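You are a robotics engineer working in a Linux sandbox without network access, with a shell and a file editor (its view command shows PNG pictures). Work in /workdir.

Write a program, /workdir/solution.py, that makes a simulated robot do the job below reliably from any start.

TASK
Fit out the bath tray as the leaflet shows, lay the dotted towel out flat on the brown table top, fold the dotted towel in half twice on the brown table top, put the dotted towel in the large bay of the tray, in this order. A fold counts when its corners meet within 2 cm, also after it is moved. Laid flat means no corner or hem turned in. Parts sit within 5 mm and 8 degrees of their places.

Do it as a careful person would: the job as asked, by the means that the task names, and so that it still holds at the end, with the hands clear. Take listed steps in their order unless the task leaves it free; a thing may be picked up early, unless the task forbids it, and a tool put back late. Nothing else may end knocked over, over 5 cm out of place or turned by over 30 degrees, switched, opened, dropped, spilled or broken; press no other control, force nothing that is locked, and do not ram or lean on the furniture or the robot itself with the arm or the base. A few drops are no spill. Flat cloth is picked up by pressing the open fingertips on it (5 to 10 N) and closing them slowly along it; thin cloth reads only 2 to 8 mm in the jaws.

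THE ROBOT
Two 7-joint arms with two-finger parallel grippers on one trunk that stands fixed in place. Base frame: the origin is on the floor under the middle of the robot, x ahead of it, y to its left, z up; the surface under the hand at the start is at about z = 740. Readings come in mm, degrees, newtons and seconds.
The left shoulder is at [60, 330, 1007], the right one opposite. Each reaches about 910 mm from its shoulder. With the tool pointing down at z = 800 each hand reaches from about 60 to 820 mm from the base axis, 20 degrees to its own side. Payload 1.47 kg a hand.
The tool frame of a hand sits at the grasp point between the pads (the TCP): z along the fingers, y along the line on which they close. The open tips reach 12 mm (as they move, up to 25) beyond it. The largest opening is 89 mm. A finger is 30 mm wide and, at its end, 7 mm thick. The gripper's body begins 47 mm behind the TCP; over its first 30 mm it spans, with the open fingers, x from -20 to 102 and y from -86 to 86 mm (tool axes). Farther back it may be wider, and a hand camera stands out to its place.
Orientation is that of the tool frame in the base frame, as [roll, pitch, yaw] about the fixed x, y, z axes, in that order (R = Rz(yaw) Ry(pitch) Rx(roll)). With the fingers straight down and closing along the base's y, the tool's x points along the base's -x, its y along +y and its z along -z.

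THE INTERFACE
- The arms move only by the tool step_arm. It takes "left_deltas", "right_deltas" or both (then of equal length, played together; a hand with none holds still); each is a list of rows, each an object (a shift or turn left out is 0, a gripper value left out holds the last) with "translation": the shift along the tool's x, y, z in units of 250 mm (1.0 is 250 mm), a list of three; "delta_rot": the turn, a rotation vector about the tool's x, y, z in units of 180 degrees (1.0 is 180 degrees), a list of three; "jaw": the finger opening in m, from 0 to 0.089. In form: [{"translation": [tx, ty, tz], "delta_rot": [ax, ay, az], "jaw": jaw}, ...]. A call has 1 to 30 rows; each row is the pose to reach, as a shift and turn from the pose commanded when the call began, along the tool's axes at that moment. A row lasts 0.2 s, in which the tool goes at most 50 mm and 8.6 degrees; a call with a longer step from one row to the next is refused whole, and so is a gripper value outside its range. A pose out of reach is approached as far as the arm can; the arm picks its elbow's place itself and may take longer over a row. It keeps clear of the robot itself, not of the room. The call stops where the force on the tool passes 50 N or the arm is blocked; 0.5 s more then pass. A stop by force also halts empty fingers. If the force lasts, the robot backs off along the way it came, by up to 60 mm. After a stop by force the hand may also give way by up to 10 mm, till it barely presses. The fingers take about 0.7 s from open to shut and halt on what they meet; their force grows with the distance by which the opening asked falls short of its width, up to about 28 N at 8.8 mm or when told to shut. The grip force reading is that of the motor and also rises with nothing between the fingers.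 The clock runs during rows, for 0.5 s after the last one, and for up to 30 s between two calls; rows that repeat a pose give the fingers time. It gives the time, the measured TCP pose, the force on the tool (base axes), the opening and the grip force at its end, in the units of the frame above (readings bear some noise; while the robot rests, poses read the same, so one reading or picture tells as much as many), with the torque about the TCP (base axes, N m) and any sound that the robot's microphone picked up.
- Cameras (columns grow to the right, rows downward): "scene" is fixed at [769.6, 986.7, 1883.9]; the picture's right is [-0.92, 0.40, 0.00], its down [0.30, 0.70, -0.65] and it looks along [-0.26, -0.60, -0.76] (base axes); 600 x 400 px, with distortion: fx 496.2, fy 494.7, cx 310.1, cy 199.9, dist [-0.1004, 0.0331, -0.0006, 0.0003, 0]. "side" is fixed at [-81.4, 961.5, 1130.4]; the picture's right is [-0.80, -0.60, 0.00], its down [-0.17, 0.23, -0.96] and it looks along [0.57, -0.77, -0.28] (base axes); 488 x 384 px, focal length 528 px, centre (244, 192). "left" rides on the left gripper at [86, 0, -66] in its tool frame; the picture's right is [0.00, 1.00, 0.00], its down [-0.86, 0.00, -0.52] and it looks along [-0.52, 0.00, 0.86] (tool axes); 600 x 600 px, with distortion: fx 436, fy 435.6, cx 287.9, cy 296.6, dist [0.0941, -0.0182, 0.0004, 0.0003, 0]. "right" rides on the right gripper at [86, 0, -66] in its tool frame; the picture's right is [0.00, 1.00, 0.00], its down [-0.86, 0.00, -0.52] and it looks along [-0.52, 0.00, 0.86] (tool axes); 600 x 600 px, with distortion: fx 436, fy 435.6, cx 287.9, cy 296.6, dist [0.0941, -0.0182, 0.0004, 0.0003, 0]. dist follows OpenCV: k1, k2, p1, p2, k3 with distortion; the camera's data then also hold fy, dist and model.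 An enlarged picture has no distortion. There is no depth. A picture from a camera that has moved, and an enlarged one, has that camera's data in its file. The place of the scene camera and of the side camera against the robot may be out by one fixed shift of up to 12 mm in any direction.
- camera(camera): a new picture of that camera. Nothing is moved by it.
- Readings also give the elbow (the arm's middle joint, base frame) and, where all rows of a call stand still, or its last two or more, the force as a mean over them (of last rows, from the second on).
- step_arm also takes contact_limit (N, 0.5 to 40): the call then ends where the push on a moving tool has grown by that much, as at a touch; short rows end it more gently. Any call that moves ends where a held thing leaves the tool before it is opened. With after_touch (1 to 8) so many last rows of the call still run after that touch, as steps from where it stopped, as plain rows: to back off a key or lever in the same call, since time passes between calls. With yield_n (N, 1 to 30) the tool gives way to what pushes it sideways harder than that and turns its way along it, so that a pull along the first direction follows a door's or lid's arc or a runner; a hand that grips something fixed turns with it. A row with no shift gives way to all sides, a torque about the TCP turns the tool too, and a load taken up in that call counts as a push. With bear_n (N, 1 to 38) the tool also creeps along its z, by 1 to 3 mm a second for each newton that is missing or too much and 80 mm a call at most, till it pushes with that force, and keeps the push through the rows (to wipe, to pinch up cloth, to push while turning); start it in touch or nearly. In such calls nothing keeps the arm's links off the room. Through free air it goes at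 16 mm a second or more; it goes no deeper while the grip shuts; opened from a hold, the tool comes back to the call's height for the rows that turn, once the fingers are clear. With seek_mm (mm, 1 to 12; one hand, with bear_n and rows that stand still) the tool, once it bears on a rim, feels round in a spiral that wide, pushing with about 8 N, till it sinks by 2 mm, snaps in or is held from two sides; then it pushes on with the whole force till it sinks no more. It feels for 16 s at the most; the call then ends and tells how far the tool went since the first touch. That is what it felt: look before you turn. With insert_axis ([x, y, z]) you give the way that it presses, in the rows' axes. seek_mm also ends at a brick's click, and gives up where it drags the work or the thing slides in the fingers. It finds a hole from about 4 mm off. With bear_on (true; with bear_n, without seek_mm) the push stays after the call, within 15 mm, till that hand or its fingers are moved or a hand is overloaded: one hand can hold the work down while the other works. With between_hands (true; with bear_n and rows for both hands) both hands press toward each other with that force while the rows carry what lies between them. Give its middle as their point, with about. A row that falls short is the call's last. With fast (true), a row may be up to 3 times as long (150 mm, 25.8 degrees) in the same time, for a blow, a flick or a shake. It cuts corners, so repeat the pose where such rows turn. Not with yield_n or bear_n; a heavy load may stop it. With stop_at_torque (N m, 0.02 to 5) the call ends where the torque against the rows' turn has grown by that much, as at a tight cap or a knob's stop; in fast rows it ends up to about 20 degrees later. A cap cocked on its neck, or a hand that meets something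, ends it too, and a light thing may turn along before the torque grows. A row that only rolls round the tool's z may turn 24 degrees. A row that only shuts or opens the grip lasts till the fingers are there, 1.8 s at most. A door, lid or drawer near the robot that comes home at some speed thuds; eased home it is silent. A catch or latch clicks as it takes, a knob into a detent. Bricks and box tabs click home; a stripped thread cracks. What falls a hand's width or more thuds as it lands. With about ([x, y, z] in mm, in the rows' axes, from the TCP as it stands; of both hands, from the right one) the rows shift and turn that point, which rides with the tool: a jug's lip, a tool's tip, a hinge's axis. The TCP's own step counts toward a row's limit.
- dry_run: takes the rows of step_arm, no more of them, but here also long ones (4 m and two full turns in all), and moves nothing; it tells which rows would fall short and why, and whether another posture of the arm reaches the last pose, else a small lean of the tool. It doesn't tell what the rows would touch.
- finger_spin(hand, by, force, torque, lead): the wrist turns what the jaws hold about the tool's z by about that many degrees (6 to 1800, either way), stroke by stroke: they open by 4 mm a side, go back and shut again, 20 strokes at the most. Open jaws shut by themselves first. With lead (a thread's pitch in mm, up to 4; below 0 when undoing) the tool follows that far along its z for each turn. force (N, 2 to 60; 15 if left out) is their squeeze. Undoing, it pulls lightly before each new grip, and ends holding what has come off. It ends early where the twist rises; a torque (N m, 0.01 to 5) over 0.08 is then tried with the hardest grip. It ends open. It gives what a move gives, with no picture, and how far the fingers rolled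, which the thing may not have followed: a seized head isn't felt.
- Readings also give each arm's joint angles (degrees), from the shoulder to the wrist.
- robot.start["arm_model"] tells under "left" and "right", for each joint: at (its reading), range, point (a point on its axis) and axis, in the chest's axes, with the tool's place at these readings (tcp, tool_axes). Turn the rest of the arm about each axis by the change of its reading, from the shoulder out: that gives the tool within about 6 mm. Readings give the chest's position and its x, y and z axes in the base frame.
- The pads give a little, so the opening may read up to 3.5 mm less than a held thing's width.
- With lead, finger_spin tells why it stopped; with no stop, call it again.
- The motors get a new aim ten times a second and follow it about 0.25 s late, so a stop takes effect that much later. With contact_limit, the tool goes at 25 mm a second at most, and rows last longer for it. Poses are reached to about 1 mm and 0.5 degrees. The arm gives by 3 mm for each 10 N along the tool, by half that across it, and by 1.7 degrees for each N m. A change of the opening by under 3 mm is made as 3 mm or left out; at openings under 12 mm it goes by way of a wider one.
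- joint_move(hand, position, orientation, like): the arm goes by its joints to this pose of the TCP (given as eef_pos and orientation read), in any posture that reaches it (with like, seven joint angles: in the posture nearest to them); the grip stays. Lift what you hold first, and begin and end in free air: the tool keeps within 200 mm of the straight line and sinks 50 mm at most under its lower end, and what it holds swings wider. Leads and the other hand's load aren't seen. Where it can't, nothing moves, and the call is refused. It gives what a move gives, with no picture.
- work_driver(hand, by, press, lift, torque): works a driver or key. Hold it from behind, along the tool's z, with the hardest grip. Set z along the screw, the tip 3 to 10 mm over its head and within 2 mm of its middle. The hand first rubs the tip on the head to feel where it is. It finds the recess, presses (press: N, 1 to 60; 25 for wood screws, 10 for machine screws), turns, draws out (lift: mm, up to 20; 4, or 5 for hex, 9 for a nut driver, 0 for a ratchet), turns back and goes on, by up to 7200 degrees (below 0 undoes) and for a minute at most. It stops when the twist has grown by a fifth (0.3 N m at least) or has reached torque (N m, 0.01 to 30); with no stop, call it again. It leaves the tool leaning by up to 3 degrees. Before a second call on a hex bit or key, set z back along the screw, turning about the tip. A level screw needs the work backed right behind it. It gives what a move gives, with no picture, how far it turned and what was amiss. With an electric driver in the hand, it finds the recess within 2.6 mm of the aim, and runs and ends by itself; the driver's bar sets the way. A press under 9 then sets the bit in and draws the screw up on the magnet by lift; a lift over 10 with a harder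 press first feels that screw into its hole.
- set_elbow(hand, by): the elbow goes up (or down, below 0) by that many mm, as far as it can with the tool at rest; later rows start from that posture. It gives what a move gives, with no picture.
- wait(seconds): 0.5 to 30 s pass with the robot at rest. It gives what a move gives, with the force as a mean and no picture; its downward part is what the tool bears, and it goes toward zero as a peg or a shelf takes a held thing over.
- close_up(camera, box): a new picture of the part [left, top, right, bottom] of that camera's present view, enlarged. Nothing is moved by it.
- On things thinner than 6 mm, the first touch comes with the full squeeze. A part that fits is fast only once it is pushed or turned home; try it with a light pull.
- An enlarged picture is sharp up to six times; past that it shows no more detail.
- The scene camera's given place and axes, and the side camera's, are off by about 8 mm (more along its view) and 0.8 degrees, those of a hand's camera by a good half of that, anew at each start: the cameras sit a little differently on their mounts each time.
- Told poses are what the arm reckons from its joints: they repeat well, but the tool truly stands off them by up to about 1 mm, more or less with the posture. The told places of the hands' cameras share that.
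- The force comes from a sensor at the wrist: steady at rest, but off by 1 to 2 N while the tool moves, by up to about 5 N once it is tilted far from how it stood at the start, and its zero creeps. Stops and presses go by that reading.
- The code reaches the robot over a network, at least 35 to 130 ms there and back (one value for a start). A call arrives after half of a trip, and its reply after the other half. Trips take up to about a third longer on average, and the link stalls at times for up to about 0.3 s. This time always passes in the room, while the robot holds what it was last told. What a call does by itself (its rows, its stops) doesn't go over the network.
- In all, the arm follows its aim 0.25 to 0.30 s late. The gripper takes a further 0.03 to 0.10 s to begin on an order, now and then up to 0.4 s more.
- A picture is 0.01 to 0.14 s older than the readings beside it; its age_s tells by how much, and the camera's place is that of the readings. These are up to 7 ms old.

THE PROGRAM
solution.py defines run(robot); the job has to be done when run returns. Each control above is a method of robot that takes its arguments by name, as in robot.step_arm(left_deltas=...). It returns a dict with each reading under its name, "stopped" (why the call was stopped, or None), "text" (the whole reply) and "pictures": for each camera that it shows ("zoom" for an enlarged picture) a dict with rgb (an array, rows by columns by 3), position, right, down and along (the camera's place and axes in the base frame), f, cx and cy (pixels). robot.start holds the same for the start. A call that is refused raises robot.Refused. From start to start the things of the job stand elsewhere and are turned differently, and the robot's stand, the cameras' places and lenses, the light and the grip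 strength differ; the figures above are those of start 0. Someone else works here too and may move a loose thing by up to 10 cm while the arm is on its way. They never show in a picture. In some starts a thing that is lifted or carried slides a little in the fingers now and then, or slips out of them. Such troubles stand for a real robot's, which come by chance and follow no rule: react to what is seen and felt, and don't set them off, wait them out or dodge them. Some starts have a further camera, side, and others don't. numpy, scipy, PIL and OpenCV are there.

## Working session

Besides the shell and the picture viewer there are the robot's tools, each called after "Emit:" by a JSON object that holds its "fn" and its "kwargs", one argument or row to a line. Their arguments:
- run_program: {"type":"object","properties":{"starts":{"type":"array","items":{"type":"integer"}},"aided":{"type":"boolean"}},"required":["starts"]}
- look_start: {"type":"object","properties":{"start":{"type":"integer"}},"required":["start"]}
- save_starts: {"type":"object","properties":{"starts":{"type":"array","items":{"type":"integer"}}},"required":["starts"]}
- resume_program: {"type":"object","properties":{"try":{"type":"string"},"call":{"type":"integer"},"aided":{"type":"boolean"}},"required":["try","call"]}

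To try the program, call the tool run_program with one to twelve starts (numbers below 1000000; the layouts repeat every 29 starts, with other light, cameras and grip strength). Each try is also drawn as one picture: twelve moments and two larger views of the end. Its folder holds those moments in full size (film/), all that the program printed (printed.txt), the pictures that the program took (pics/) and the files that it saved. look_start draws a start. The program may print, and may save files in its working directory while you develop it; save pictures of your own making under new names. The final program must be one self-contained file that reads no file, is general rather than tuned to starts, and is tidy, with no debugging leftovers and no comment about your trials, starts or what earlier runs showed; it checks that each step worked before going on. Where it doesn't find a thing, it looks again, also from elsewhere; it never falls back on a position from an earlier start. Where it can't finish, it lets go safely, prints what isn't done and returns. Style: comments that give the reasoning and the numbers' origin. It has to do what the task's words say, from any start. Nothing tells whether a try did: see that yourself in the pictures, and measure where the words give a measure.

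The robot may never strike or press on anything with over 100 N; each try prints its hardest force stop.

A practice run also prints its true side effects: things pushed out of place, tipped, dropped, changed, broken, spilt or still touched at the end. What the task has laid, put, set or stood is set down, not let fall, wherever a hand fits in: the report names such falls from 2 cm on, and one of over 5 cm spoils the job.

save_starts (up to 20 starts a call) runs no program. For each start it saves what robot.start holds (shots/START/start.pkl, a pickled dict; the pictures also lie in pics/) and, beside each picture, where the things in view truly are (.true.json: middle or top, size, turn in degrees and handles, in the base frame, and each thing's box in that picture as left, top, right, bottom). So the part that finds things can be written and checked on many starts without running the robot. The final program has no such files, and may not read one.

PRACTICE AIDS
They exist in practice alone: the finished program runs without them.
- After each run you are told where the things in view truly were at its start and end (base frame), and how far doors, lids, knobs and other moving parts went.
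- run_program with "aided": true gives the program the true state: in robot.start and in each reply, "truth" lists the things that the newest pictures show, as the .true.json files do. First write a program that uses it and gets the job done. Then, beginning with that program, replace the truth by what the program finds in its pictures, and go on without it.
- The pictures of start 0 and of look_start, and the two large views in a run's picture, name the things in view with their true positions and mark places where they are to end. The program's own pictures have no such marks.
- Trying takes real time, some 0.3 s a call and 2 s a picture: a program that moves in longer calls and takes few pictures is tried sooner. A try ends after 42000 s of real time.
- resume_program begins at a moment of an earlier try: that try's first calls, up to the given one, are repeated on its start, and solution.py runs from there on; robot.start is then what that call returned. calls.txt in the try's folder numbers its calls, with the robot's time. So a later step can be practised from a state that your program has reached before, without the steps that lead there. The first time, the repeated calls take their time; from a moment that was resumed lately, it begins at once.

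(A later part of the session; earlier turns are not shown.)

```bash
cd /workdir; cat src/h_towel.py
```

```text
# ---------------------------------------------------------------------------------------------
# Handling cloth
# ---------------------------------------------------------------------------------------------

LAYER = 1.9             # the cloth's thickness, as the fingertips feel it
BITE = 36.0             # how far in from a corner the inner finger comes down
SKEWS = (0, 10, -10, 20, -20)
AHEAD, LEFTWARD = np.eye(2)
SHUTTING = np.r_[np.linspace(OPEN, 0, 14), 0, 0]    # openings, one a row, that shut the jaws slowly

# Ways to get a finger under cloth: the hand's lean, by how much a hem overhangs the table, and
# how deep the finger goes. The lesser ones are for a table close to the robot.
SCOOPS = ((45, 38, 41), (35, 30, 30), (25, 23, 20))


def fingertips(pose):
    """The middle of the shut fingers' ends (30 by 14), at the height of their lowest edge."""
    axes = tool_axes(pose)
    return pose[:3] + axes[:, 2] * tip_length(0) - UP * (abs(axes[2, :2]) @ [15, 7])


def tip_pose(hand, point, heading, lean=(0, 0), kept=np.zeros(2)):
    """The pose with the shut fingertips at this point, turned and leant as the arm needs it.

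    Its lean in the direction `kept` is not lessened for that.
    """
    pose = off_the_stops(hand, np.array([*point, heading, *lean], float))
    outward = unit(pose[:2] - shoulder(hand)[:2])
    for _ in range(40):
        pose[:3] += point - fingertips(pose)
        spare = spare_reach(hand, pose)
        if 7 < spare < 500:
            break
        change = outward * np.sign(100 - spare)
        pose[4:] += unit(change - min(change @ kept, 0) * kept)
    return pose


def pad_end(pose, opening, side):
    """The lower edge of the pad that stands to this side."""
    axes = tool_axes(pose)
    return pose[:3] + axes @ [0, np.sign(axes[:2, 1] @ side) * opening / 2, tip_length(opening)]


def with_pad_at(point, attitude, opening, side):
    """The pose with this heading and lean that has that edge at the point."""
    pose = np.array([*point, *attitude], float)
    return shifted(pose, point - pad_end(pose, opening, side))


def lean_apart(poses, hands):
    """Lean these hands to their own sides, about their fingertips, till the arms are clear."""
    poses = dict(poses)
    for hand in list(hands) * 14:
        pose = poses[hand]
        if -SIDE[hand] * pose[5] > 34 or not arms_meet(poses):
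            break
        poses[hand] = tip_pose(hand, fingertips(pose), pose[3], pose[4:] - [0, 3 * SIDE[hand]])
    return poses


def kept_apart(ways):
    """The same ways, with the hands leaning apart wherever two come close."""
    if len(ways) == 1:
        return ways
    stages = [lean_apart(zip(ways, poses), SIDE) for poses in zip(*ways.values())]
    return {hand: [stage[hand] for stage in stages] for hand in ways}


class Pinch:
    """A hand's way to take cloth, with the jaws closing along the tip's inward way.

    The inner finger comes down `bite` in from the edge and stays, while the outer one sweeps
    the edge up to it. `facing` is the side to which the hand's camera looks.
    """

    lean = 0

    def __init__(self, hand, tip, facing, layers=1):
        self.hand, self.tip, self.facing, self.layers = hand, tip, facing, layers
        self.bite = BITE + 8 * (layers - 1)     # the outer layers have farther to go round
        self.opening, self.jaws = self.bite + 10, self.bite * tip.inward
        shut, wide = at_height([tip.bite(self.bite), tip.bite(self.bite / 2 - 5)], TABLE)
        heading = in_range(hand, [*wide, angle_of(tip.inward) + 90 * facing, 0, 0])[3]
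        self.hover = tip_pose(hand, wide + 140 * UP, heading)
        self.inward, lean = toward(self.hover[3] - 90 * facing), 0
        for point, opening in ((shut, 0), (wide, self.opening)):
            straddle = self.straddle(layers * LAYER - 1, opening)
            lean = tip_pose(hand, point, heading, lean + straddle, self.inward)[4:] - straddle
        self.pose = tip_pose(hand, wide, heading, lean, self.inward)
        self.strain = norm(self.pose[4:])
        # Lifting straight up would drag the towel along.
        self.lifted = tip_pose(hand, shut + [*12 * self.inward, 24], heading)
        # On which side of the jaws, along the tool's x, a true corner's long hem comes out.
        self.long_side = 0 if tip.hems is None else -np.sign(toward(self.pose[3]) @ tip.hems[0])

    def straddle(self, step, opening):
        """The lean that has the outer finger on the table and the inner one a step higher."""
        return np.degrees(step / (max(opening, 0.3 * self.opening) + 7)) * self.inward


class Scoop:
    """A hand's way to take cloth by its faces, where it hangs over the table's edge.

    The hand leans inward. Its lower finger goes down past the hem, in under it and up, and
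    stays there while the upper one shuts. Unlike a pinch, this puts no lasting bend in the cloth
    and cannot miss a layer. The grip is a tip on a hem, with its place given from the corner.
    """

    long_side = 0

    def __init__(self, hand, corner, grip, facing, layers, edge, lean, depth):
        self.hand, self.corner, self.facing, self.lean = hand, corner, facing, lean
        self.rest = grip, facing, layers, edge, lean, depth
        self.tip, inward = grip.moved(corner.place), grip.inward
        tip, sideways = self.tip, grip.is_sideways
        # The pad, 30 wide, keeps 5 from the table. Its face must not push the hem away, and a
        # side hem droops by 17 across it.
        room = min(edge - 5 - 15 * abs(inward[1]) - tip.place[0], 6 + 8 * layers)
        under = min(np.inf if sideways else room / inward[0],
                    (depth - 17 * sideways) * np.tan(np.radians(lean)) - 3)
        self.bite = under + 3.5
        # Where the jaws leave the cloth, from the corner; shutting on a hem draws it in a little.
        self.jaws = grip.bite(self.bite + 4 * layers * (abs(inward).max() > 0.9))
        heading = in_range(hand, [*tip.place, TABLE, angle_of(inward) + 90 * facing, 0, 0])[3]
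        marks = [(-8, 70, OPEN), (-8, -0.4 * depth, OPEN), (under, -depth, OPEN), (under, 0, OPEN)]
        marks += [(self.bite, 5, opening) for opening in (OPEN, *SHUTTING[:-1])]
        poses = [with_pad_at(at_height(tip.bite(along), TABLE + height), [heading, *lean * inward],
                             opening, -inward) for along, height, opening in marks]
        self.way, self.shutting, self.pose = poses[:5], poses[4:], poses[-1]
        # From there a side hem is neither behind a finger nor out of the picture.
        self.hover = shifted(poses[0], sideways * np.array([55, -45, 0]))

    def at(self, corner):
        return Scoop(self.hand, corner, *self.rest)


class ClothHands:
    """Looks at the towel, takes it, carries it and lets go of it."""

    def __init__(self, cell):
        self.cell = cell
        self.centre = None      # about where the towel is
        self.holds = {}         # by hand: the pinch with which it has the towel

    # Looking -----------------------------------------------------------------------------------

    def find(self):
        cell = self.cell
        for lookouts in (LOOKOUTS, MORE_LOOKOUTS):
            if len(cell.heap) == 0:
                cell.note_heap([view for hand in SIDE for view in cell.scan(hand, lookouts)])
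        if len(cell.heap) == 0:
            raise Trouble('the towel was not found')
        self.centre, cell.heap = np.median(cell.heap, 0)[:2], np.empty((0, 3))

    def overview(self, height=520, top=TABLE + LAYER):
        """See the whole towel from above, with a hand that holds nothing."""
        cell = self.cell
        if self.centre is None:
            self.find()
        far_right = self.centre[1] < max(-180, cell.things[TRAY].centre[1] + 143)
        hand = 'right' if 'left' in self.holds or far_right and not self.holds else 'left'
        if OTHER[hand] not in self.holds:
            cell.park(OTHER[hand])
        for _ in range(3):
            # Aimed short of the middle, as the fingers fill the picture's lowest third.
            point = at_height(self.centre - 0.22 * height * AHEAD, TABLE)
            view = cell.look_at(hand, point, height, 180, 10)
            cloth = Cloth(view, self.centre, 330, top + 1, cell.hand_parts(OTHER[hand]))
            if cloth.area < 5000:
                self.centre = None
                raise Trouble('the towel is no longer where it was')
            last, self.centre = self.centre, cloth.box().mean(0)
            if self.holds or not cloth.cut.any() or norm(self.centre - last) < 15:
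                break
        return cloth

    def look_closely(self, grasp):
        """Go over the place with open jaws and look again."""
        cell, hand = self.cell, grasp.hand
        self.make_room(hand, grasp.pose, grasp.hover)
        cell.travel(hand, grasp.hover, OPEN)
        return Cloth(cell.look(hand), grasp.tip.bite(20), 110, covers=cell.hand_parts(OTHER[hand]))

    def aim(self, pinch, leeway):
        """The pinch as a close look has it; a single corner or a side hem is measured anew."""
        hand, tip, cloth = pinch.hand, pinch.tip, self.look_closely(pinch)
        if pinch.layers > 1 and tip.is_sideways:
            nearest = max(tip.place[0] - 55, self.cell.table_edge + 25)
            return self.fitting(hand, cloth.onto_side(tip, nearest), pinch.facing, 2)
        for seen in cloth.tips() if pinch.layers == 1 and tip.free else ():
            shift = norm(seen.place - tip.place)
            if shift < leeway and seen.inward @ tip.inward > 0.6:
                aimed = Pinch(hand, seen, pinch.facing)
                better = seen.hems is not None or tip.hems is None or shift > 10
                return aimed if better and self.can_pinch(aimed) else pinch
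        if not cloth.is_at(tip.bite(pinch.bite)):
            raise Trouble('the towel has moved')
        return pinch

    # Taking and letting go ---------------------------------------------------------------------

    def is_clear(self, hand, way, opening):
        points = self.cell.obstacles()
        return (all(reachable(hand, pose) for pose in way)
                and all(clearance(pose, opening, points) > 2 for pose in way[::-1]))

    def first_clear(self, plans, opening=10):
        for ways in map(kept_apart, plans):
            if all(self.is_clear(hand, way, opening) for hand, way in ways.items()):
                return ways
        raise Trouble('there is no room to lay the towel')

    def can_pinch(self, pinch, margin=0):
        """Leant by more than 10 degrees, a pad's far end stands 5 mm off the cloth."""
        opening = pinch.opening + 2 * (pinch.layers - 1 + margin)
        return (pinch.strain + margin < 10.5 and pinch.pose[0] > self.cell.table_edge
                and self.is_clear(pinch.hand, [pinch.hover, pinch.pose], opening))

    def fitting(self, hand, tip, facing, layers, margin=0):
        """The pinch at this tip, a little askew if there is no room for it otherwise."""
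        tips = [Tip(tip.place, toward(angle_of(tip.inward) + skew)) for skew in SKEWS]
        pinches = [Pinch(hand, each, facing, layers) for each in tips]
        return next((pinch for pinch in pinches if self.can_pinch(pinch, margin)), pinches[0])

    def make_room(self, hand, *way):
        """Get the other hand out of the way of these poses: it parks, or leans if it has cloth."""
        cell, other = self.cell, OTHER[hand]
        for pose in way:
            poses = {hand: pose, other: cell.pose(other)}
            if other in self.holds and arms_meet(poses):
                leant = lean_apart(poses, [other])[other]
                cell.move(self.first_clear({other: [shifted(leant, rise * UP)]}
                                           for rise in (0, 20, 40)))
            elif other not in self.holds and arms_meet(poses, 35):
                cell.park(other)

    def touch(self, hand, pose, opening, height):
        """Feel down toward a pose from that far above; gives it as it is at the first touch."""
        cell = self.cell
        cell.move({hand: shifted(pose, height * UP)}, opening=opening)
        cell.glide({hand: shifted(pose, -5 * UP)}, step=4, contact_limit=3)
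        return lifted_to(pose, cell.place(hand)[2] + 0.3 * max(cell.force(hand)[2], 0))

    def close_on(self, pinch):
        """Press the open fingertips down, shut them slowly and lift what they have."""
        cell, hand, widest = self.cell, pinch.hand, pinch.opening
        self.make_room(hand, pinch.pose, pinch.lifted)
        pose = self.touch(hand, pinch.pose, widest, 20 if pinch.tip.score > 0.6 else 45)
        anchor = pad_end(pose, widest, pinch.inward)
        gap = np.clip(pad_end(pose, widest, -pinch.inward)[2] - TABLE - 1, 0, 9) * pinch.tip.free

        def standing(opening):
            leant = pose + [0, 0, 0, 0, *pinch.straddle(gap, opening)]
            return shifted(leant, anchor - pad_end(leant, opening, pinch.inward))

        if gap > LAYER:
            anchor = pad_end(self.touch(hand, standing(widest), widest, 6), widest, pinch.inward)
        openings = np.r_[widest, np.linspace(widest, 0, int(widest / 6) + 2), 0, 0]
        # Arm and pads give 0.45 mm a newton, so 3.5 mm past the first touch press with 8 N. The
        # fingers are a row late, and a row that moved them alone would wait for them.
        path = [shifted(standing(opening), (0.4 * (row % 2) - 3.7) * UP)
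                for row, opening in enumerate([widest, *openings[:-1]])]
        cell.play({hand: path}, openings)
        cell.glide({hand: pinch.lifted}, step=15)
        if self.has_cloth(hand):
            self.holds[hand] = pinch

    def has_cloth(self, hand):
        return 0.7 < self.cell.opening(hand) < 22

    def take(self, *pinches):
        """Pinch with one hand after the other; one that misses looks and tries again."""
        if not all(map(self.can_pinch, pinches)):
            raise Trouble('the hands cannot take the towel where it lies')
        for pinch in pinches:
            for leeway in (25, 50, 50):
                if pinch.hand not in self.holds:
                    self.close_on(self.aim(pinch, leeway))
            if pinch.hand not in self.holds:
                raise Trouble(f'the {pinch.hand} hand does not get hold of the towel')

    def grasp_for(self, hand, corner, grip, facing, layers=1):
        """The best scoop that has room once the corner is slid out, else a pinch where it lies."""
        edge, points = self.cell.table_edge, np.vstack([self.cell.obstacles(), PLATE])
        for lean, overhang, depth in SCOOPS:
            # Staggered layers need a deeper bite, but from 30 on a hem may droop straight down.
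            # A finger that comes from the side needs 25 of room.
            overhang = 28 if grip.is_sideways else min(overhang, 21 + 3 * layers)
            scoop = Scoop(hand, corner.moved([edge - overhang - corner.place[0], 0]), grip, facing,
                          layers, edge, lean, depth)
            # A wrist beside or close to its shoulder has the elbow folded up against its stop.
            wrist = scoop.pose[0] - 247 * tool_axes(scoop.pose)[0, 2]
            if scoop.bite > 9 and wrist > shoulder(hand)[0] + 10 and all(
                    reachable(hand, pose) and spare_reach(hand, pose) < 488
                    and clearance(pose, OPEN, points, floor=False) > 2
                    for pose in (scoop.hover, *scoop.way)):
                return scoop
        return self.fitting(hand, grip.moved(corner.place), facing, layers)

    def take_by_faces(self, corners, grasps, top=TABLE + LAYER):
        """Slide these corners out to where their scoops want them and take them; pinch the rest."""
        cell, edge = self.cell, self.cell.table_edge
        presses, shifts, scoops = {}, {}, {}
        for corner, grasp in zip(corners, grasps):
            if grasp.lean:
                # The fingers press 17 from the table's edge at the least; the cloth lags by 3.
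                # Slid by one end, a strip turns, and its corner goes a tenth farther than they do.
                shift = (grasp.corner.place - corner.place) * (1 - 0.1 * grasp.tip.is_sideways)
                press = edge + 17 - min(shift[0], 0), grasp.tip.bite(40)[1] - shift[1]
                presses[grasp.hand] = Tip(np.array(press), grasp.tip.inward)
                shifts[grasp.hand], scoops[grasp.hand] = [shift + 3 * unit(shift)], grasp
        if scoops:
            if norm(list(shifts.values())).max() > 8:
                self.slide(presses, shifts, top, 0)
            for hand, scoop in scoops.items():
                scoops[hand] = scoop.at(self.look_closely(scoop).onto_side(scoop.corner, edge + 5))
            cell.move({hand: scoop.way[:3] for hand, scoop in scoops.items()}, step=14)
            cell.move({hand: scoop.way[3:] for hand, scoop in scoops.items()}, step=8)
            cell.play({hand: each.shutting for hand, each in scoops.items()}, SHUTTING)
            self.holds.update(scoops)
            if not all(map(self.has_cloth, scoops)):
                raise Trouble('the towel was not caught at the edge of the table')
        self.take(*(grasp for grasp in grasps if not grasp.lean))

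    def carry(self, ways, step=30):
        self.cell.move(ways, slack=30, step=step)
        if not all(map(self.has_cloth, self.holds)):
            raise Trouble('the towel slipped out')

    def let_go(self, hand, outward):
        """Open, and lay the end that stood in the jaws over outward, as the cloth keeps a bend.

        The inner finger stays at first, then swings round the bend so as not to drag, and pats
        the end down.
        """
        cell, pose = self.cell, self.cell.pose(hand)
        root = at_height(fingertips(pose), TABLE)
        openings = np.array([10, 20, 30, 30])
        marks = [(0, 7), *zip(openings / 2, [8] * 4), (15, 18), (29, 18), (37, 10), (39, 0)]
        points = [root + [*out * outward, rise] for out, rise in marks]
        # Close to the leaflet the hand leans away from it, and at worst leaves the swing out.
        ways = ([tip_pose(hand, point, pose[3], (lean, 0)) for point in points[:count]]
                for count in (9, 6) for lean in (0, 10, 20, 30))
        way = next((way for way in ways if self.is_clear(hand, way, 30)), [pose] * 5)
        self.make_room(hand, way[0])
        if norm(pose - way[0]) > 4:
            cell.glide({hand: way[0]})
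        cell.play({hand: way[1:5]}, openings)
        self.holds.pop(hand, None)
        if way[6:]:
            cell.glide({hand: way[5:]}, step=6, contact_limit=5)
        clear = tip_pose(hand, fingertips(backed_off(way[3], 100)), pose[3], way[3][4:])
        cell.move({hand: [backed_off(cell.pose(hand), 40), clear]})

    def withdraw(self, outwards):
        """Open, and draw these hands' outer fingers out level from under the cloth."""
        cell, anchors = self.cell, {}
        for hand, outward in outwards.items():
            anchors[hand] = pad_end(cell.pose(hand), 0, outward)
            self.holds.pop(hand, None)

        def path(hand, marks):
            return [with_pad_at(anchors[hand] + [*out * outwards[hand], 0], cell.pose(hand)[3:],
                                opening, outwards[hand]) for opening, out in marks]

        # The poses allow for the fingers being a row late.
        marks = ((0, 0), (12, 0), (12, 0), (24, 0), (24, 0), (24, 0), (24, 0),
                 (24, 8), (34, 16), (44, 24), (44, 32), (44, 32))
        openings = [opening for opening, _ in (*marks[1:], marks[-1])]
        cell.play({hand: path(hand, marks) for hand in outwards}, openings)
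        cell.glide({hand: [tip_pose(hand, anchors[hand] + [*30 * outward, rise], cell.pose(hand)[3],
                                    cell.pose(hand)[4:]) for rise in (30, 110)]
                    for hand, outward in outwards.items()}, step=25)

    # Smoothing ---------------------------------------------------------------------------------

    def iron(self, edges, top=TABLE + LAYER, depth=55):
        """Flatten what is curled or turned over at these hands' edges, whose top is that high.

        It is a pinch played backward: the inner finger holds the cloth down `depth` in, while
        the outer one skims outward, rising a little to lift a hook over, and pats the very edge.
        """
        cell = self.cell
        ahead = np.r_[depth - 20, depth - 20, np.linspace(depth - 20, 2, int(depth / 8)), 2, 2, 2]
        openings = depth - 7 - ahead        # the finger's end is 7 thick
        heights = np.interp(ahead, (2, 11, 23, 40), (2, 5, 3.5, 3))
        heights[-2:] = -4

        def way(hand, edge, facing, tilt):
            pin = at_height(edge.bite(depth), top - 2.5)
            heading = in_range(hand, [*pin, angle_of(edge.inward) + 90 * facing, 0, 0])[3]
            upright = tip_pose(hand, at_height(edge.bite(depth / 2), top), heading,
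                               tilt * toward(heading))
            poses = []
            for opening, height in zip(np.r_[openings[0], openings[:-1]], np.r_[3, heights[:-1]]):
                lean = min((height + 1) / (opening + 7), 0.14)
                pose = upright.copy()
                pose[4:] -= (np.degrees(lean) + upright[4:] @ edge.inward) * edge.inward
                lift = 7 * max(lean, 0) + 15 * abs(tool_axes(pose)[2, 0])
                poses.append(shifted(pose, pin + lift * UP - pad_end(pose, opening, edge.inward)))
            return [shifted(poses[0], 7 * UP), *poses, shifted(poses[-1], 15 * UP)]

        ways = {}
        for skew, (hand, edge) in itertools.product(SKEWS, edges.items()):
            if hand in ways:
                continue
            edge = Tip(edge.place, toward(angle_of(edge.inward) + skew))
            options = [way(hand, edge, facing, tilt) for tilt in (0, 8, -8) for facing in (1, -1)]
            heading = cell.pose(hand)[3]
            for each in sorted(options, key=lambda way: 20 * norm(way[-1][4:])
                               + abs(way[0][3] - heading)):
                if self.is_clear(hand, [each[0], each[-2]], depth - 9):
                    ways.setdefault(hand, each)
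        together = len(ways) == 2 and not arms_meet({hand: way[0] for hand, way in ways.items()})
        for group in [ways] if together else [{hand: ways[hand]} for hand in ways]:
            for hand, poses in group.items():
                self.make_room(hand, poses[0])
                cell.travel(hand, shifted(poses[0], 45 * UP), openings[0])
            cell.move({hand: poses[0] for hand, poses in group.items()}, step=25)
            cell.play(group, np.r_[openings[0], openings, openings[-1]])
            cell.move({hand: shifted(poses[-1], 80 * UP) for hand, poses in group.items()})

    def point_at(self, hand, corner, top, depth):
        """Bring the shut fingers over the cloth inside a corner; gives the pose that is on it."""
        cell, point = self.cell, at_height(corner.bite(depth), top)
        for spin, lean in itertools.product((90, 135, 45, 0), (0, 12, 24)):
            headings = [in_range(hand, [*point, heading, 0, 0])[3]
                        for heading in angle_of(corner.inward) + spin + np.array([0, 180])]
            for heading in sorted(headings, key=lambda heading: abs(heading - cell.pose(hand)[3])):
                pose = tip_pose(hand, point, heading, -lean * corner.inward)
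                if self.is_clear(hand, [pose], 25):
                    self.make_room(hand, pose, shifted(pose, 100 * UP))
                    cell.travel(hand, shifted(pose, 60 * UP), 0)
                    return pose
        raise Trouble(f'the {hand} hand cannot get at a corner')

    def slide(self, corners, shifts, top=TABLE + LAYER, depth=34):
        """Press these hands' fingertips on inside corners, and take the cloth through shifts."""
        cell, ways = self.cell, {}
        for hand, corner in corners.items():
            pose = self.touch(hand, self.point_at(hand, corner, top - 2, depth), 0, 18)
            marks = np.repeat([(0, 0), *shifts[hand]], 2, 0)    # 2 mm past the touch are 4 N
            ways[hand] = [tip_pose(hand, fingertips(pose) + [*shift, -2], pose[3], pose[4:])
                          for shift in marks]
            ways[hand].append(shifted(ways[hand][-1], 16 * UP))
        cell.move(ways, step=9)
        cell.move({hand: shifted(way[-1], 75 * UP) for hand, way in ways.items()})
```

```bash
cd /workdir; sed -n 286,352p src/i_fold.py; cat src/g_cloth.py
```

```text
            self.take(*pinches)
        return self.shake_out()

    def shake_out(self):
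        """Hang up what the hands have, and lay it down; their span tells which points it is."""
        cell = self.cell
        self.shunned, self.touch_ups = [], []
        self.centre = self.corner + [-SHORT / 2, LONG / 2]
        facings = {hand: pinch.long_side or np.sign(
            cell.axes(hand)[:, 0] @ (cell.place(OTHER[hand]) - cell.place(hand)))
            for hand, pinch in self.holds.items()}
        span = self.stretch() if len(self.holds) == 2 else 0
        # Between the jaws a short hem spans about 270, a long one 360 and a diagonal 440.
        if 320 < span < 400:
            self.lay(span - 1, SHORT - 0.7 * BITE, 100, facings)
            # If it does not lie flat now, one of these two was no true corner.
            self.shunned = [cell.place(hand)[:2] for hand in SIDE] * 3
            for hand, side in SIDE.items():
                self.let_go(hand, unit(AHEAD + side * LEFTWARD))
            return self.smooth
        if span > 235:
            self.lay_open(span)
        else:
            self.put_down()
        return self.spread

    def smooth(self):
        """See to the corners and pull out wrinkles; fold the towel once it lies flat."""
        cloth, done = self.overview(), self.touch_ups
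        frame = self.unrolled(cloth.frame(), SHORT)
        turned_in = [k for k in range(4) if frame[k].missing > 7.5]
        slacks = [SHORT, SHORT, LONG, LONG] - sides(frame)
        if slacks.max() > 50 or cloth.area < 0.88 * LONG * SHORT:
            return self.unfold if misfit(frame, SHORT / 2, LONG) < 30 else self.spread
        if turned_in and all(done.count(k) < 2 for k in turned_in):
            done += turned_in
            for corners in by_hands(frame, turned_in):
                self.iron(corners, depth=np.clip(40 + 2 * max(
                    corner.missing for corner in corners.values()), 55, 95))
        elif turned_in or slacks[:2].max() > 18 or cloth.area < 0.95 * LONG * SHORT:
            # What strokes don't bring out is tucked under; taken by its near hem, it turns over.
            return self.spread(frame[:2])
        elif slacks[2:].max() > 10 and done.count('tug') < 3:
            done.append('tug')
            right, left = frame[:2] if slacks[2] > slacks[3] else frame[2:]
            # 10 mm past taut and back, so that the cloth does not snap back.
            pulls = np.outer(slacks[2:].max() + [10, 3], unit(left.place - right.place)) / 2
            self.slide({'right': right, 'left': left}, {'right': -pulls, 'left': pulls})
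        else:
            return self.fold(frame[:2])
        return self.smooth

    # Folding -----------------------------------------------------------------------------------

    def unrolled(self, frame, depth):
        """An overhanging hem droops and so seems short; the far side tells where it ends."""
        for near, far in zip(frame[:2], frame[2:]):
            if near.place[0] < self.cell.table_edge - 8:
                near.place[0] = min(near.place[0], far.place[0] - depth + 3)
                near.missing -= 6
        return frame

    def may_refold(self):
        self.refolds -= 1
        return self.refolds >= 0

    def gap(self, cloth, corner, excess):


# ---------------------------------------------------------------------------------------------
# Reading the towel
#
# Its dots stand in 30 rows parallel to the short hems, 13.7 apart both ways, every other row set
# off by half. Places on the cloth are (along the long hem, along the short hem) from a corner.
# A fold cuts through dots and a hem never does, which tells a corner from a mere point.
# ---------------------------------------------------------------------------------------------

LONG, SHORT = 410.0, 320.0
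HALF_PITCH = 6.83
GLARE = 1.5             # by how much the white cloth's outline seems to lie outside its hem


class CornerPattern:
    """The dots round a corner; the row along its short hem is a full one or an offset one."""

    def __init__(self, offset):
        steps = grid(range(-3, 10, 2), range(10))
        steps = steps[((steps[:, 0] // 2 + steps[:, 1] + offset) % 2 == 1) & (steps.sum(1) < 11)]
        dots = HALF_PITCH * steps[np.argsort(steps.max(1) + steps.sum(1) / 2)]
        self.dots = dots[dots.min(1) > 0]
        self.left_out = dots[(dots[:, 0] > 0) & (dots[:, 1] == 0)][:2]  # the hem would cut them
        self.beyond = dots[(dots[:, 0] < 0) & (dots[:, 1] > 0)][:5]

    def carry(self, found, places):
        """Where places on the cloth lie, going by the nearest of the dots found so far."""
        known = np.c_[self.dots[:found.shape[1]], np.ones(found.shape[1])]
        shares = []
        for place in places:
            weights = np.exp(-norm(known[:, :2] - place) / 9)
            shares.append([*place, 1] @ np.linalg.pinv(known * weights[:, None]) * weights)
        return np.array(shares) @ found

    def hems(self, found):
        """What a millimetre along either hem comes to on the table."""
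        known = self.dots[:found.shape[1]]
        return np.linalg.pinv(known - known.mean(0)) @ found


class Tip:
    """A place to take the towel by. A true corner has `hems`: its long and its short one's way."""

    def __init__(self, place, inward, hems=None, score=1.0, free=1.0):
        self.place, self.inward, self.hems = place, unit(inward), hems
        self.score = score      # how surely it is a corner
        self.free = free        # the share of bare table round it
        self.missing = 0.0      # by how much the cloth falls short of it
        self.is_sideways = abs(self.inward[1]) > 0.9

    def bite(self, depth):
        return self.place + depth * self.inward

    def moved(self, shift):
        return Tip(self.place + shift, self.inward)


class Cloth:
    """The towel as one view shows it."""

    def __init__(self, view, centre, radius, z=TABLE + 3, covers=()):
        self.plan = plan = Plan(view, centre[:2] - radius, centre[:2] + radius, z, 0.6, covers)
        dots = dots_of(plan).astype(np.uint8)
        self.dots = plan.low + cv2.connectedComponentsWithStats(dots)[3][1:] * plan.step
        near = plan.seen & (cv2.distanceTransform(1 - dots, cv2.DIST_L2, 3) * plan.step < 13)
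        red, blue = np.moveaxis(plan.tones[..., :2] + plan.tones[..., 2:], -1, 0)
        brightest = cv2.dilate(blur(blue, 1), disc(6 / plan.step))
        # The tray's floor can be as bright as the cloth, but is as warm in colour as the table;
        # white comes out about 0.4 cooler, and the dots more still.
        cool = near * blur(blue - red, 1)
        self.white = (cool > 0.18) & (blue > np.maximum(brightest - 0.5, 0.3))
        self.mask = self.white | (cool > 0.45)
        solid = cv2.morphologyEx(self.mask.astype(np.uint8), cv2.MORPH_CLOSE, disc(3))
        contours, _ = cv2.findContours(cv2.morphologyEx(solid, cv2.MORPH_OPEN, disc(3)),
                                       cv2.RETR_EXTERNAL, cv2.CHAIN_APPROX_NONE)
        contour = max(contours, key=cv2.contourArea, default=np.zeros((1, 1, 2), np.int32))
        self.area = cv2.contourArea(contour) * plan.step ** 2
        self.outline = plan.low + contour[:, 0] * plan.step
        inner_sight = cv2.erode(plan.seen.astype(np.uint8), disc(5), borderValue=0)
        self.cut = self.share(inner_sight, self.outline[None])[0] < 0.5

    def share(self, mask, points):
        return sample(mask.astype(np.float32), (points - self.plan.low) / self.plan.step)

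    def match(self, pattern):
        """Try every three neighbouring dots as the first three of a corner.

        The pattern has to go on from them inward, and to end at both hems with a white margin.
        """
        tree = cKDTree(self.dots)
        near = tree.query(self.dots, 7)[1]
        found = np.vstack([self.dots[near[:, [0, *pair]]]
                           for pair in itertools.permutations(range(1, 7), 2)])
        fit, weights = 0, 1 / pattern.dots[3:].sum(1)
        for place, weight in zip(pattern.dots[3:], weights / weights.sum()):
            guess = pattern.carry(found, [place])
            miss, index = tree.query(guess)
            found = np.hstack([found, np.where(miss[..., None] < 4.5, self.dots[index], guess)])
            fit = fit + weight * np.clip(1.4 - miss[:, 0] / 4, 0, 1)

        def beside_hems(mask, inset, line):
            return np.minimum(*[self.share(mask, pattern.carry(found, places)).mean(1)
                                for places in (grid([inset], line), grid(line, [inset]))])

        margin = beside_hems(self.white, 2.0, np.arange(3, 46, 2))
        free = beside_hems(self.plan.seen & ~self.mask, -5, np.arange(0, 30, 2))
        left_out = self.share(self.white, pattern.carry(found, pattern.left_out + [0, 2])).mean(1)
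        goes_on = (tree.query(pattern.carry(found, pattern.beyond))[0] < 3).mean(1)
        hems = pattern.hems(found[:, :7])
        most, least = np.linalg.svd(hems, compute_uv=False).T
        regular = np.clip(2 * least - 0.6, 0, 1) * np.clip(4.6 - 3 * most, 0, 1)
        scores = fit * regular * margin * (0.5 + 0.5 * left_out) * np.minimum(1.2 - goes_on, 1)
        places = pattern.carry(found, [(0, 0)])[:, 0]
        return [Tip(places[k], hems[k].sum(0), unit(hems[k]), scores[k], free[k])
                for k in np.flatnonzero(scores > 0.62)]

    def corners(self):
        """The true corners that lie open, on the table or on other cloth; the surest first."""
        corners = []
        if len(self.dots) > 12:
            matches = self.match(CornerPattern(0)) + self.match(CornerPattern(1))
            for corner in sorted(matches, key=lambda corner: -corner.score - corner.free):
                if all(norm(corner.place - other.place) > 20 for other in corners):
                    corners.append(corner)
        return corners

    def tips(self):
        """Corners that can be taken alone, then the outline's other sharp points."""
        tips = [corner for corner in self.corners() if corner.free > 0.8]
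        arms = unit([np.roll(self.outline, way * 42, 0) - self.outline for way in (1, -1)])
        inward = unit(arms.sum(0))
        convex = self.share(self.mask, (self.outline + 8 * inward)[None])[0] > 0.5
        whole = ~(self.cut | np.roll(self.cut, 20) | np.roll(self.cut, -20))
        sharpness = np.where(convex & whole, (arms[0] * arms[1]).sum(1), -1)
        for k in np.argsort(-sharpness)[:np.sum(sharpness > -0.75)]:
            if all(norm(self.outline[k] - other.place) > 30 for other in tips):
                tips.append(Tip(self.outline[k], inward[k], score=0.2 + 0.2 * sharpness[k]))
        return tips

    def box(self):
        """The least rectangle round it: its near right, near left, far right, far left corner."""
        points = cv2.boxPoints(cv2.minAreaRect(self.outline.astype(np.float32))).astype(float)
        return points[(points @ grid((-1, 1), (-1, 1)).T).argmax(0)]

    def frame(self):
        """The same four as the hems give them, whatever has become of the corners themselves.

        Each is where the two sides' lines cross, fitted over 90 mm beside what is missing.
        """
        box, frame = self.box(), []
        for k, corner in enumerate(box):
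            axes = unit(box[[k ^ 1, k ^ 2]] - corner)
            local, fits = (self.outline - corner) @ axes.T, []
            start = np.clip(1.5 * norm(local).min() + 8, 30, 90)
            for along, across in (local.T, local.T[::-1]):
                side = (abs(along - start - 45) < 45) & (across < 0.5 * along + 10)
                enough = side.sum() > 30
                fits.append(np.polyfit(along[side], across[side], 1) if enough else (0, 30))
            (slope_a, offset_a), (slope_b, offset_b) = fits
            crossing = np.linalg.solve([[-slope_a, 1], [1, -slope_b]], [offset_a, offset_b])
            frame.append(Tip(corner + (crossing + GLARE) @ axes, axes.sum(0)))
            frame[k].missing = norm(self.outline - frame[k].place).min()
        return frame

    def stray(self, corner):
        """How far the outline's corner is from where it was; nothing if it is out of sight.

        Its very tip may stand up and so seem displaced, so the hems next to it have the last word.
        """
        axes = toward(angle_of(corner.inward) + np.array([-45, 45]))
        local = (self.outline[~self.cut] - corner.place) @ axes.T
        local = local[norm(local) < 100]
        point = min(local, key=sum, default=np.full(2, 99))
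        if norm(point) > 58:
            return np.zeros(2)
        beside = local - point
        sides = (abs(beside[:, ::-1] - 26) < 14) & (abs(beside) < 10)
        return (point + [np.median(across[side]) if side.sum() > 12 else 0
                         for across, side in zip(beside.T, sides.T)]) @ axes

    def onto_side(self, tip, nearest):
        """The tip, moved along y onto the side hem if that shows for 60 mm from x = nearest on."""
        points = self.outline[~self.cut]
        beside = (abs(points - [nearest + 30, tip.place[1]]) < (30, 40)).all(1)
        ahead, aside = (points[beside] - tip.place).T
        if len(ahead) < 40 or np.ptp(ahead) < 25:
            return tip
        slope = np.clip(np.polyfit(ahead, aside, 1)[0], -0.15, 0.15)
        return tip.moved([0, np.median(aside - slope * ahead) + GLARE * np.sign(tip.inward[1])])

    def is_at(self, place):
        points = place + grid((-8, 0, 8), (-8, 0, 8))
        return self.share(self.mask | ~self.plan.seen, points[None]).mean() > 0.3

    def top_corner(self, corner):
        """Where the top layer's own corner lies by this one of the frame; unseen, well inside."""
        places = [each.place for each in self.corners()] + [corner.bite(25)]
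        return min(places, key=lambda place: norm(place - corner.place))


def sides(frame):
    """The lengths of a frame's right, left, near and far side."""
    places = np.array([corner.place for corner in frame])
    return norm(places[[0, 1, 0, 2]] - places[[2, 3, 1, 3]])


def misfit(frame, depth, width):
    """By how much its worst side is off that depth (along x) and width."""
    return abs(sides(frame) - np.repeat((depth, width), 2)).max()
```

```bash
cd /workdir; cat exp/r.py exp/g1.py exp/b6.py; cat tools/ds.py; cat tools/vload.py
```

```text
# ---- resume experiment helpers
def resumed(robot, run):
    cell = Cell(robot); load_state(cell, f'/workdir/runs/{run}_start{START}/state.pkl'); f = Folder(cell); f.folds = 0
    f.centre = np.array(true('dotted towel')['centre'][:2], float); return cell, f
def peek(cell, tag):
    for cam in ('scene', 'left', 'right'):
        cell.call('camera', camera=cam)
        if true('dotted towel'): break
    print('PEEK', tag, _tw())
def tcorners(): return np.array(true('dotted towel')['own_corners'], float)
def stroke(cell, hand, place, inward, gap, start=60, end=-15, step=12):
    ps = [Pinch(hand, Tip(place, inward), fc, 36) for fc in (1, -1)]
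    p = min(ps, key=lambda p: abs(p.pose[3] - cell.pose(hand)[3]) + 1000 * (1 - p.inward @ p.tip.inward)); h = p.pose[3]
    P = lambda d, z: tip_pose(hand, at_height(p.tip.bite(d), TABLE + z), h)
    cell.travel(hand, P(13, 120), 0); cell.look(hand)
    cell.move({hand: [P(start, 20), P(start, gap)]}); cell.move({hand: [P(end, gap)]}, step=step); cell.move({hand: [P(end, 30), P(13, 120)]}); cell.look(hand)
def _hung(self):
    for h in self.holds: self.cell.look(h)
    self.cell.call('camera', camera='side' if 'side' in _pickle.load(open(f'/workdir/shots/{START}/start.pkl', 'rb'))['pictures'] else 'scene'); print('PEEK hung', _tw())
def closeups(f, places, z=5):
    for p in places: f.cell.look_at('left', at_height(p, TABLE + z), 200, 180, 15)
def calibrate_left(cell):
    keep = dict(cell.things); cell.look('left'); cell.look_from('left', *LOOKOUTS['left'][0]); shapes = [k for k in (DISH, SOAP, GREEN, ORANGE) if true(k)]
    for k in shapes: cell.things[k] = Thing(k, true(k)['centre'], turn(UP * (true(k)['yaw'] + 90)))
    cell.calibrate('left', cell.circle_over('left', cell.things[DISH].centre, 290), shapes); cell.things = keep; print('PEEK mount', str(cell.cameras['left'].mount.round(3).tolist())); save_state(cell)
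def pk(cell, tag):
    for cam in ('side', 'scene'):
        try: pic = cell.call('camera', camera=cam)['pictures'][cam]
        except Trouble: continue
        t = true('dotted towel')
        if t:
            d = np.array(t['centre']) - pic['position']; u, v = (pic['f'] * (d @ pic[k]) / (d @ pic['along']) + pic[c] for k, c in (('right', 'cx'), ('down', 'cy'))); r = pic['f'] * ZOOM / norm(d); H, W = pic['rgb'].shape[:2]
            try: z = cell.call('close_up', camera=cam, box=[int(max(u - r, 0)), int(max(v - r, 0)), int(min(u + r, W)), int(min(v + r, H))])['pictures']['zoom']['rgb']
            except Trouble: continue
            cv2.imwrite(f'z_{tag}_{cam}.png', z[..., ::-1]); return
ZOOM = 220
def old_trail(hand, end, way, drop, heading, base=TABLE, thick=8, extra=60):
    marks = [(drop + extra + 25, drop + 30), (drop * .8 + extra * .6, .8 * drop), (0.42 * drop + extra * .3, 0.38 * drop), (25, thick + 14), (0, thick)]
    return [tip_pose(hand, at_height(end - back * way, base + h), heading) for back, h in marks]
def touch(cell, hand, pose):
    cell.glide({hand: shifted(pose, -4 * UP)}, step=3.5, contact_limit=3)
    p = lifted_to(pose, cell.place(hand)[2] + 0.3 * max(cell.force(hand)[2], 0)); print('PEEK touch', p[2] - tip_length(cell.opening(hand)) - TABLE); return p
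def near_heading(cell, hand, point, angle, period=180):
    hs = [in_range(hand, [*at_height(point, TABLE), angle + k, 0, 0]) for k in range(0, 360, period)]
    ok = [p for p in hs if abs(wrist_roll(hand, p)) < 155 and clearance(shifted(p, 25 * UP), 40, cell.obstacles()) > 5] or hs
    return min((p[3] for p in ok), key=lambda h: abs(h - cell.pose(hand)[3]))
def tug(cell, pts, by):
    line = unit(pts['left'] - pts['right']); P = {}
    for h in SIDE:
        P[h] = tip_pose(h, at_height(pts[h], TABLE), near_heading(cell, h, pts[h], angle_of(line), 90)); cell.travel(h, shifted(P[h], 60 * UP), 0)
    cell.move({h: shifted(P[h], 12 * UP) for h in SIDE})
    P = {h: shifted(touch(cell, h, P[h]), -2 * UP) for h in SIDE}
    cell.move({h: [shifted(P[h], [*line * SIDE[h] * d / 2, z]) for d, z in ((0, 0), (0, 0), (by, 0), (by, 0), (by, 0), (by - 6, 0), (by - 6, 0), (by - 6, 8), (by - 6, 16))] for h in SIDE}, step=9)
    cell.move({h: shifted(cell.pose(h), 70 * UP) for h in SIDE})
def iron(cell, hand, tip, start=52, press=1.8):
    h = near_heading(cell, hand, tip.place, angle_of(tip.inward) + 90); P = tip_pose(hand, at_height(tip.bite(start), TABLE), h)
    cell.travel(hand, shifted(P, 60 * UP), 0); cell.move({hand: shifted(P, 12 * UP)}); P = shifted(touch(cell, hand, P), -press * UP)
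    ops = np.r_[0, np.arange(12, 61, 12), 60]
    cell.play({hand: [shifted(P, [*-tip.inward * o / 2, tip_length(o) - tip_length(0)]) for o in ops]}, ops)
    cell.move({hand: shifted(cell.pose(hand), 110 * UP)}); cell.look(hand)
def pats(cell, spots, height):
    ways = {h: [tip_pose(h, at_height(p, height + z), cell.pose(h)[3]) for p in ps for z in (35, 8, 0, 0, 35)] for h, ps in spots.items()}
    cell.move(ways, opening=0)
def pin_stroke(cell, hand, tip, pin, press=0.4):
    o = OTHER[hand]; P = {}
    for h, pt in ((o, pin), (hand, tip.bite(55))):
        P[h] = tip_pose(h, at_height(pt, TABLE), near_heading(cell, h, pt, angle_of(tip.inward) + 90)); cell.travel(h, shifted(P[h], 60 * UP), 0)
    cell.move({h: shifted(P[h], 12 * UP) for h in SIDE})
    P = {h: touch(cell, h, P[h]) for h in SIDE}; cell.look(hand)
    for out in (25, 40, 70):
        cell.move({o: [shifted(P[o], -3.5 * UP)], hand: [shifted(P[hand], [*-tip.inward * out, -press])]}, step=7); cell.look(hand)
    cell.move({h: shifted(cell.pose(h), 70 * UP) for h in SIDE}); cell.look(hand); peek(cell, 'stroked')


# ---- hooks for plan G
def _corners(): return np.array(true('dotted towel')['own_corners']).astype(int)
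def _who(): return [f.name for f in _tb.extract_stack()]
def _peek(self, tag, hand=None):
    self.cell.look(hand or 'right'); print('PEEK', tag, _corners(), {h: fingertips(self.cell.pose(h)).round().astype(int) for h in self.holds})
    if PICS: pk(self.cell, f'{_D["n"]}{tag}')
_carry = Folder.carry
def carry(self, ways, step=30):
    long = len(list(ways.values())[0]) > 3 and {'fold', 'fold_again', 'stow'} & set(_who())
    if long: _peek(self, 'held')
    if long and PICS > 1 and 'stow' not in _who():
        for k in range(len(ways['right'])):
            _carry(self, {h: w[k:k + 1] for h, w in ways.items()}, step); _peek(self, 'way')
        return
    _carry(self, ways, step)
    if step == 20: _peek(self, 'laid')
Folder.carry = carry
_withdraw = Folder.withdraw
def withdraw(self, outwards):
    _withdraw(self, outwards); _peek(self, 'let')
Folder.withdraw = withdraw
_stray = Cloth.stray
def stray(self, corner):
    s = _stray(self, corner); print('  stray', s, 'mate', corner.place + s, _corners()); return s
Cloth.stray = stray
_side = Cloth.onto_side
def onto_side(self, tip, nearest):
    s = _side(self, tip, nearest); print('  side', s.place, s.place - tip.place, _corners()); return s
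Cloth.onto_side = onto_side
_overview = Folder.overview
def overview(self, height=520, *a):
    cloth = _overview(self, height, *a)
    if height < 500: print('  tops', [c for c in cloth.corners() if c.score > 0.7])
    return cloth
Folder.overview = overview
Folder.probe = lambda self, tag: _peek(self, tag)
PICS = 0

LIMIT, PICS = 2950, 0
_init = Folder.__init__
def init(self, cell):
    _init(self, cell); self.refolds = 0
    if START % 2: ARC[0] = (-182, 2, 0, 0)
Folder.__init__ = init
_inspect = Folder.inspect
def _gaps():
    c = np.array(true('dotted towel')['own_corners'], float); return 'gap', norm(c[:, None] - c).max(), 'xy', norm((c[:, None] - c)[..., :2]).max()
def inspect(self):
    r = _inspect(self)
    if true('dotted towel'): print('DONE' if r is None else 'NOTDONE', 'hems', self.by_hems, *_gaps())
    return r
Folder.inspect = inspect
_gap = Folder.gap
def gap(self, cloth, corner, excess):
    r = _gap(self, cloth, corner, excess); print('  askew', r, cloth.top_corner(corner) - corner.place, corner.missing, excess); return r
Folder.gap = gap
_mr = Folder.may_refold
def may_refold(self):
    print('REFOLD', _who()[-2]); return _mr(self)
Folder.may_refold = may_refold
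def _safe(self, tag):
    for cam in ('right', 'scene', 'left'):
        self.cell.call('camera', camera=cam)
        if true('dotted towel'):
            print('PEEK', tag, np.array(true('dotted towel')['own_corners']).round(1).tolist(), fingertips(self.cell.pose('right')).round(), self.cell.opening('right')); return
_carry6 = Folder.carry
def carry(self, ways, step=30):
    if 'stow' in _who() and len(ways.get('right', ())) > 12:
        w = ways['right']; _safe(self, 'held')
        for tag, part in (('hung', w[:9]), ('rim', w[9:11]), ('trail', w[11:12]), ('low', w[12:13]), ('down', w[13:])):
            _carry(self, {'right': part}, step); _safe(self, tag)
        return
    _carry6(self, ways, step)
Folder.carry = carry
_grip = Arms.grip
def grip(self, opening, *hands):
    _grip(self, opening, *hands)
    if _who()[-2] == 'stow' or 'stow' in _who() and opening == 26:
        self.call('camera', camera='right')
        if true('dotted towel'): print('PEEK opened', np.array(true('dotted towel')['own_corners']).round(1).tolist())
Arms.grip = grip
exec(open('/workdir/tools/vload.py').read())
import re
out=[]
for d in sorted(sum((glob.glob(f'/workdir/runs/{r}_start*') for r in sys.argv[1:]),[])):
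    step=None
    try: L=open(d+'/log.txt').read().split('\n')
    except: continue
    for l in L:
        m=re.match(r'\[(\d+) .*?\] > (stow|inspect|fold_again|fold|unfold|spread|smooth)\b',l)
        if m: step=m[2]
        m=re.search(r'TOP view(\d+) area (\S+) (\[\[.*?\]\]) open.*frame (\[\[.*?\]\]) sides',l)
        if m and step in ('stow','inspect','fold_again'):
            v=view_of(d.split('/')[-1],int(m[1])); fr=np.array(eval(m[4]),float); c=np.array(v.raw['dotted towel']['own_corners'],float)
            top={'stow':TABLE+4*LAYER,'inspect':746+4*LAYER,'fold_again':TABLE+2*LAYER}[step]
            cl=Cloth(v,fr.mean(0),330,top+1); f=cl.frame()
            out.append(dict(run=d.split('/')[-1],view=int(m[1]),step=step,true=c,frame=[(t.place,t.inward,t.missing) for t in f],corners=[(t.place,t.inward,t.hems,t.score,t.free) for t in cl.corners()],outline=cl.outline,cam=v.picture['position'] if hasattr(v,'picture') else None,top=top+1,area=cl.area))
pickle.dump(out,open('/tmp/ds.pkl','wb')); print(len(out))
import pickle,glob,time,sys,os
src=''.join(open(f).read() for f in sorted(glob.glob('/workdir/src/[a-y]_*.py')))
open('/tmp/all_src.py','w').write(src)
exec(compile(src,'/tmp/all_src.py','exec'))
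from PIL import Image
NAMES={'bottle stand':STAND,'blue soap dish':DISH,'yuzu soap':SOAP,'small body wash bottle':GREEN,'small conditioner bottle':PLAIN,'small shampoo bottle':ORANGE,'cypress bath tray':TRAY}
def true_things(truth):
    return {NAMES[t['name']]:Thing(NAMES[t['name']],t['centre'],turn(UP*(t['yaw']+90))) for t in truth if t['name'] in NAMES}
def load(d):
    S=[s for s in pickle.load(open(d+'/shots.pkl','rb')) if any(s['pic'].get('dist',[0]))]
    cams={h:Camera() for h in SIDE}; V=[]; T={}; raw={}
    for s in S:
        v=View(s['pic'],cams[s['hand']],s['pos'],s['rot'],s['w']); v.tag=s['tag']; V.append(v)
        if v.camera.table_tones is None: v.camera.table_tones=np.median(tones(v.rgb[:360]).reshape(-1,3),0)
        T.update(true_things(s['truth'])); raw.update({t['name']:t for t in s['truth']})
    return V,T,raw
def draw(view,things,scale=1):
    im=cv2.resize(view.rgb.astype(np.uint8),None,fx=scale,fy=scale,interpolation=cv2.INTER_CUBIC)
    cs,_=cv2.findContours(view.open_sight,cv2.RETR_LIST,cv2.CHAIN_APPROX_NONE)
    cv2.drawContours(im,[c*scale for c in cs],-1,(255,0,255),1)
    for t in things:
        for p in view.project(t.world(visible_edges(view,t)[:,:3])):
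            cv2.circle(im,tuple(int(round(k)) for k in (p+.5)*scale-.5),1,(255,0,0),-1)
    return im
def tile(ims,cols,f,w=None):
    if w: ims=[cv2.resize(i,(w,w*i.shape[0]//i.shape[1]),interpolation=cv2.INTER_AREA) for i in ims]
    H=max(i.shape[0] for i in ims); W=max(i.shape[1] for i in ims)
    ims=[np.pad(i,((0,H-i.shape[0]),(0,W-i.shape[1]),(0,0))) for i in ims]
    while len(ims)%cols: ims.append(ims[0]*0)
    Image.fromarray(np.vstack([np.hstack(ims[k:k+cols]) for k in range(0,len(ims),cols)])).save(f)
BY={k.name:k for k in NAMES.values()}
def view_of(d,n,cams=None):
    s=pickle.load(open(f'/workdir/runs/{d}/views/{n}.pkl','rb'))
    pic=dict(s['pic']); pic['rgb']=cv2.imdecode(pic['rgb'],1)
    if cams is None: c=Camera(); c.mount=s['mount']
    else: c=cams[s['hand']]
    c.table_tones=s['tones']
    v=View(pic,c,s['pos'],s['rot'],s['w']); v.s=s; v.number=n
    v.things={BY[k]:Thing(BY[k],*t) for k,t in s['things'].items()}
    v.true=true_things(s['truth'] or []); v.raw={t['name']:t for t in s['truth'] or []}
    v.loads={h:Thing(BY[t[0]],s['pos']+s['rot']@t[1],s['rot']@t[2]) for h,t in s['loads'].items() if h==s['hand']}
    return v
np.set_printoptions(precision=2,suppress=True,linewidth=200)
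def cell_of(run):
    """a Cell (without a robot) with the state saved by that run"""
    s=pickle.load(open(f'/workdir/runs/{run}/state.pkl','rb')); by={k.name:k for k in NAMES.values()}
    class R: start={}
    c=Cell(R()); c.things={by[n]:Thing(by[n],*v) for n,v in s['things'].items()}; c.leaflet,c.heap,c.table_edge=s['leaflet'],s['heap'],s['edge']
    for h,(m,t) in s['cams'].items(): c.cameras[h].mount,c.cameras[h].table_tones=m,t
    back,side=c.table_edge+700,c.things[TRAY].centre[1]-370
    c.walls=np.vstack([grid([back],np.arange(side,800,40),range(740,1400,40)),grid(np.arange(100,back,40),[side],range(740,1400,40))])
    return c
```

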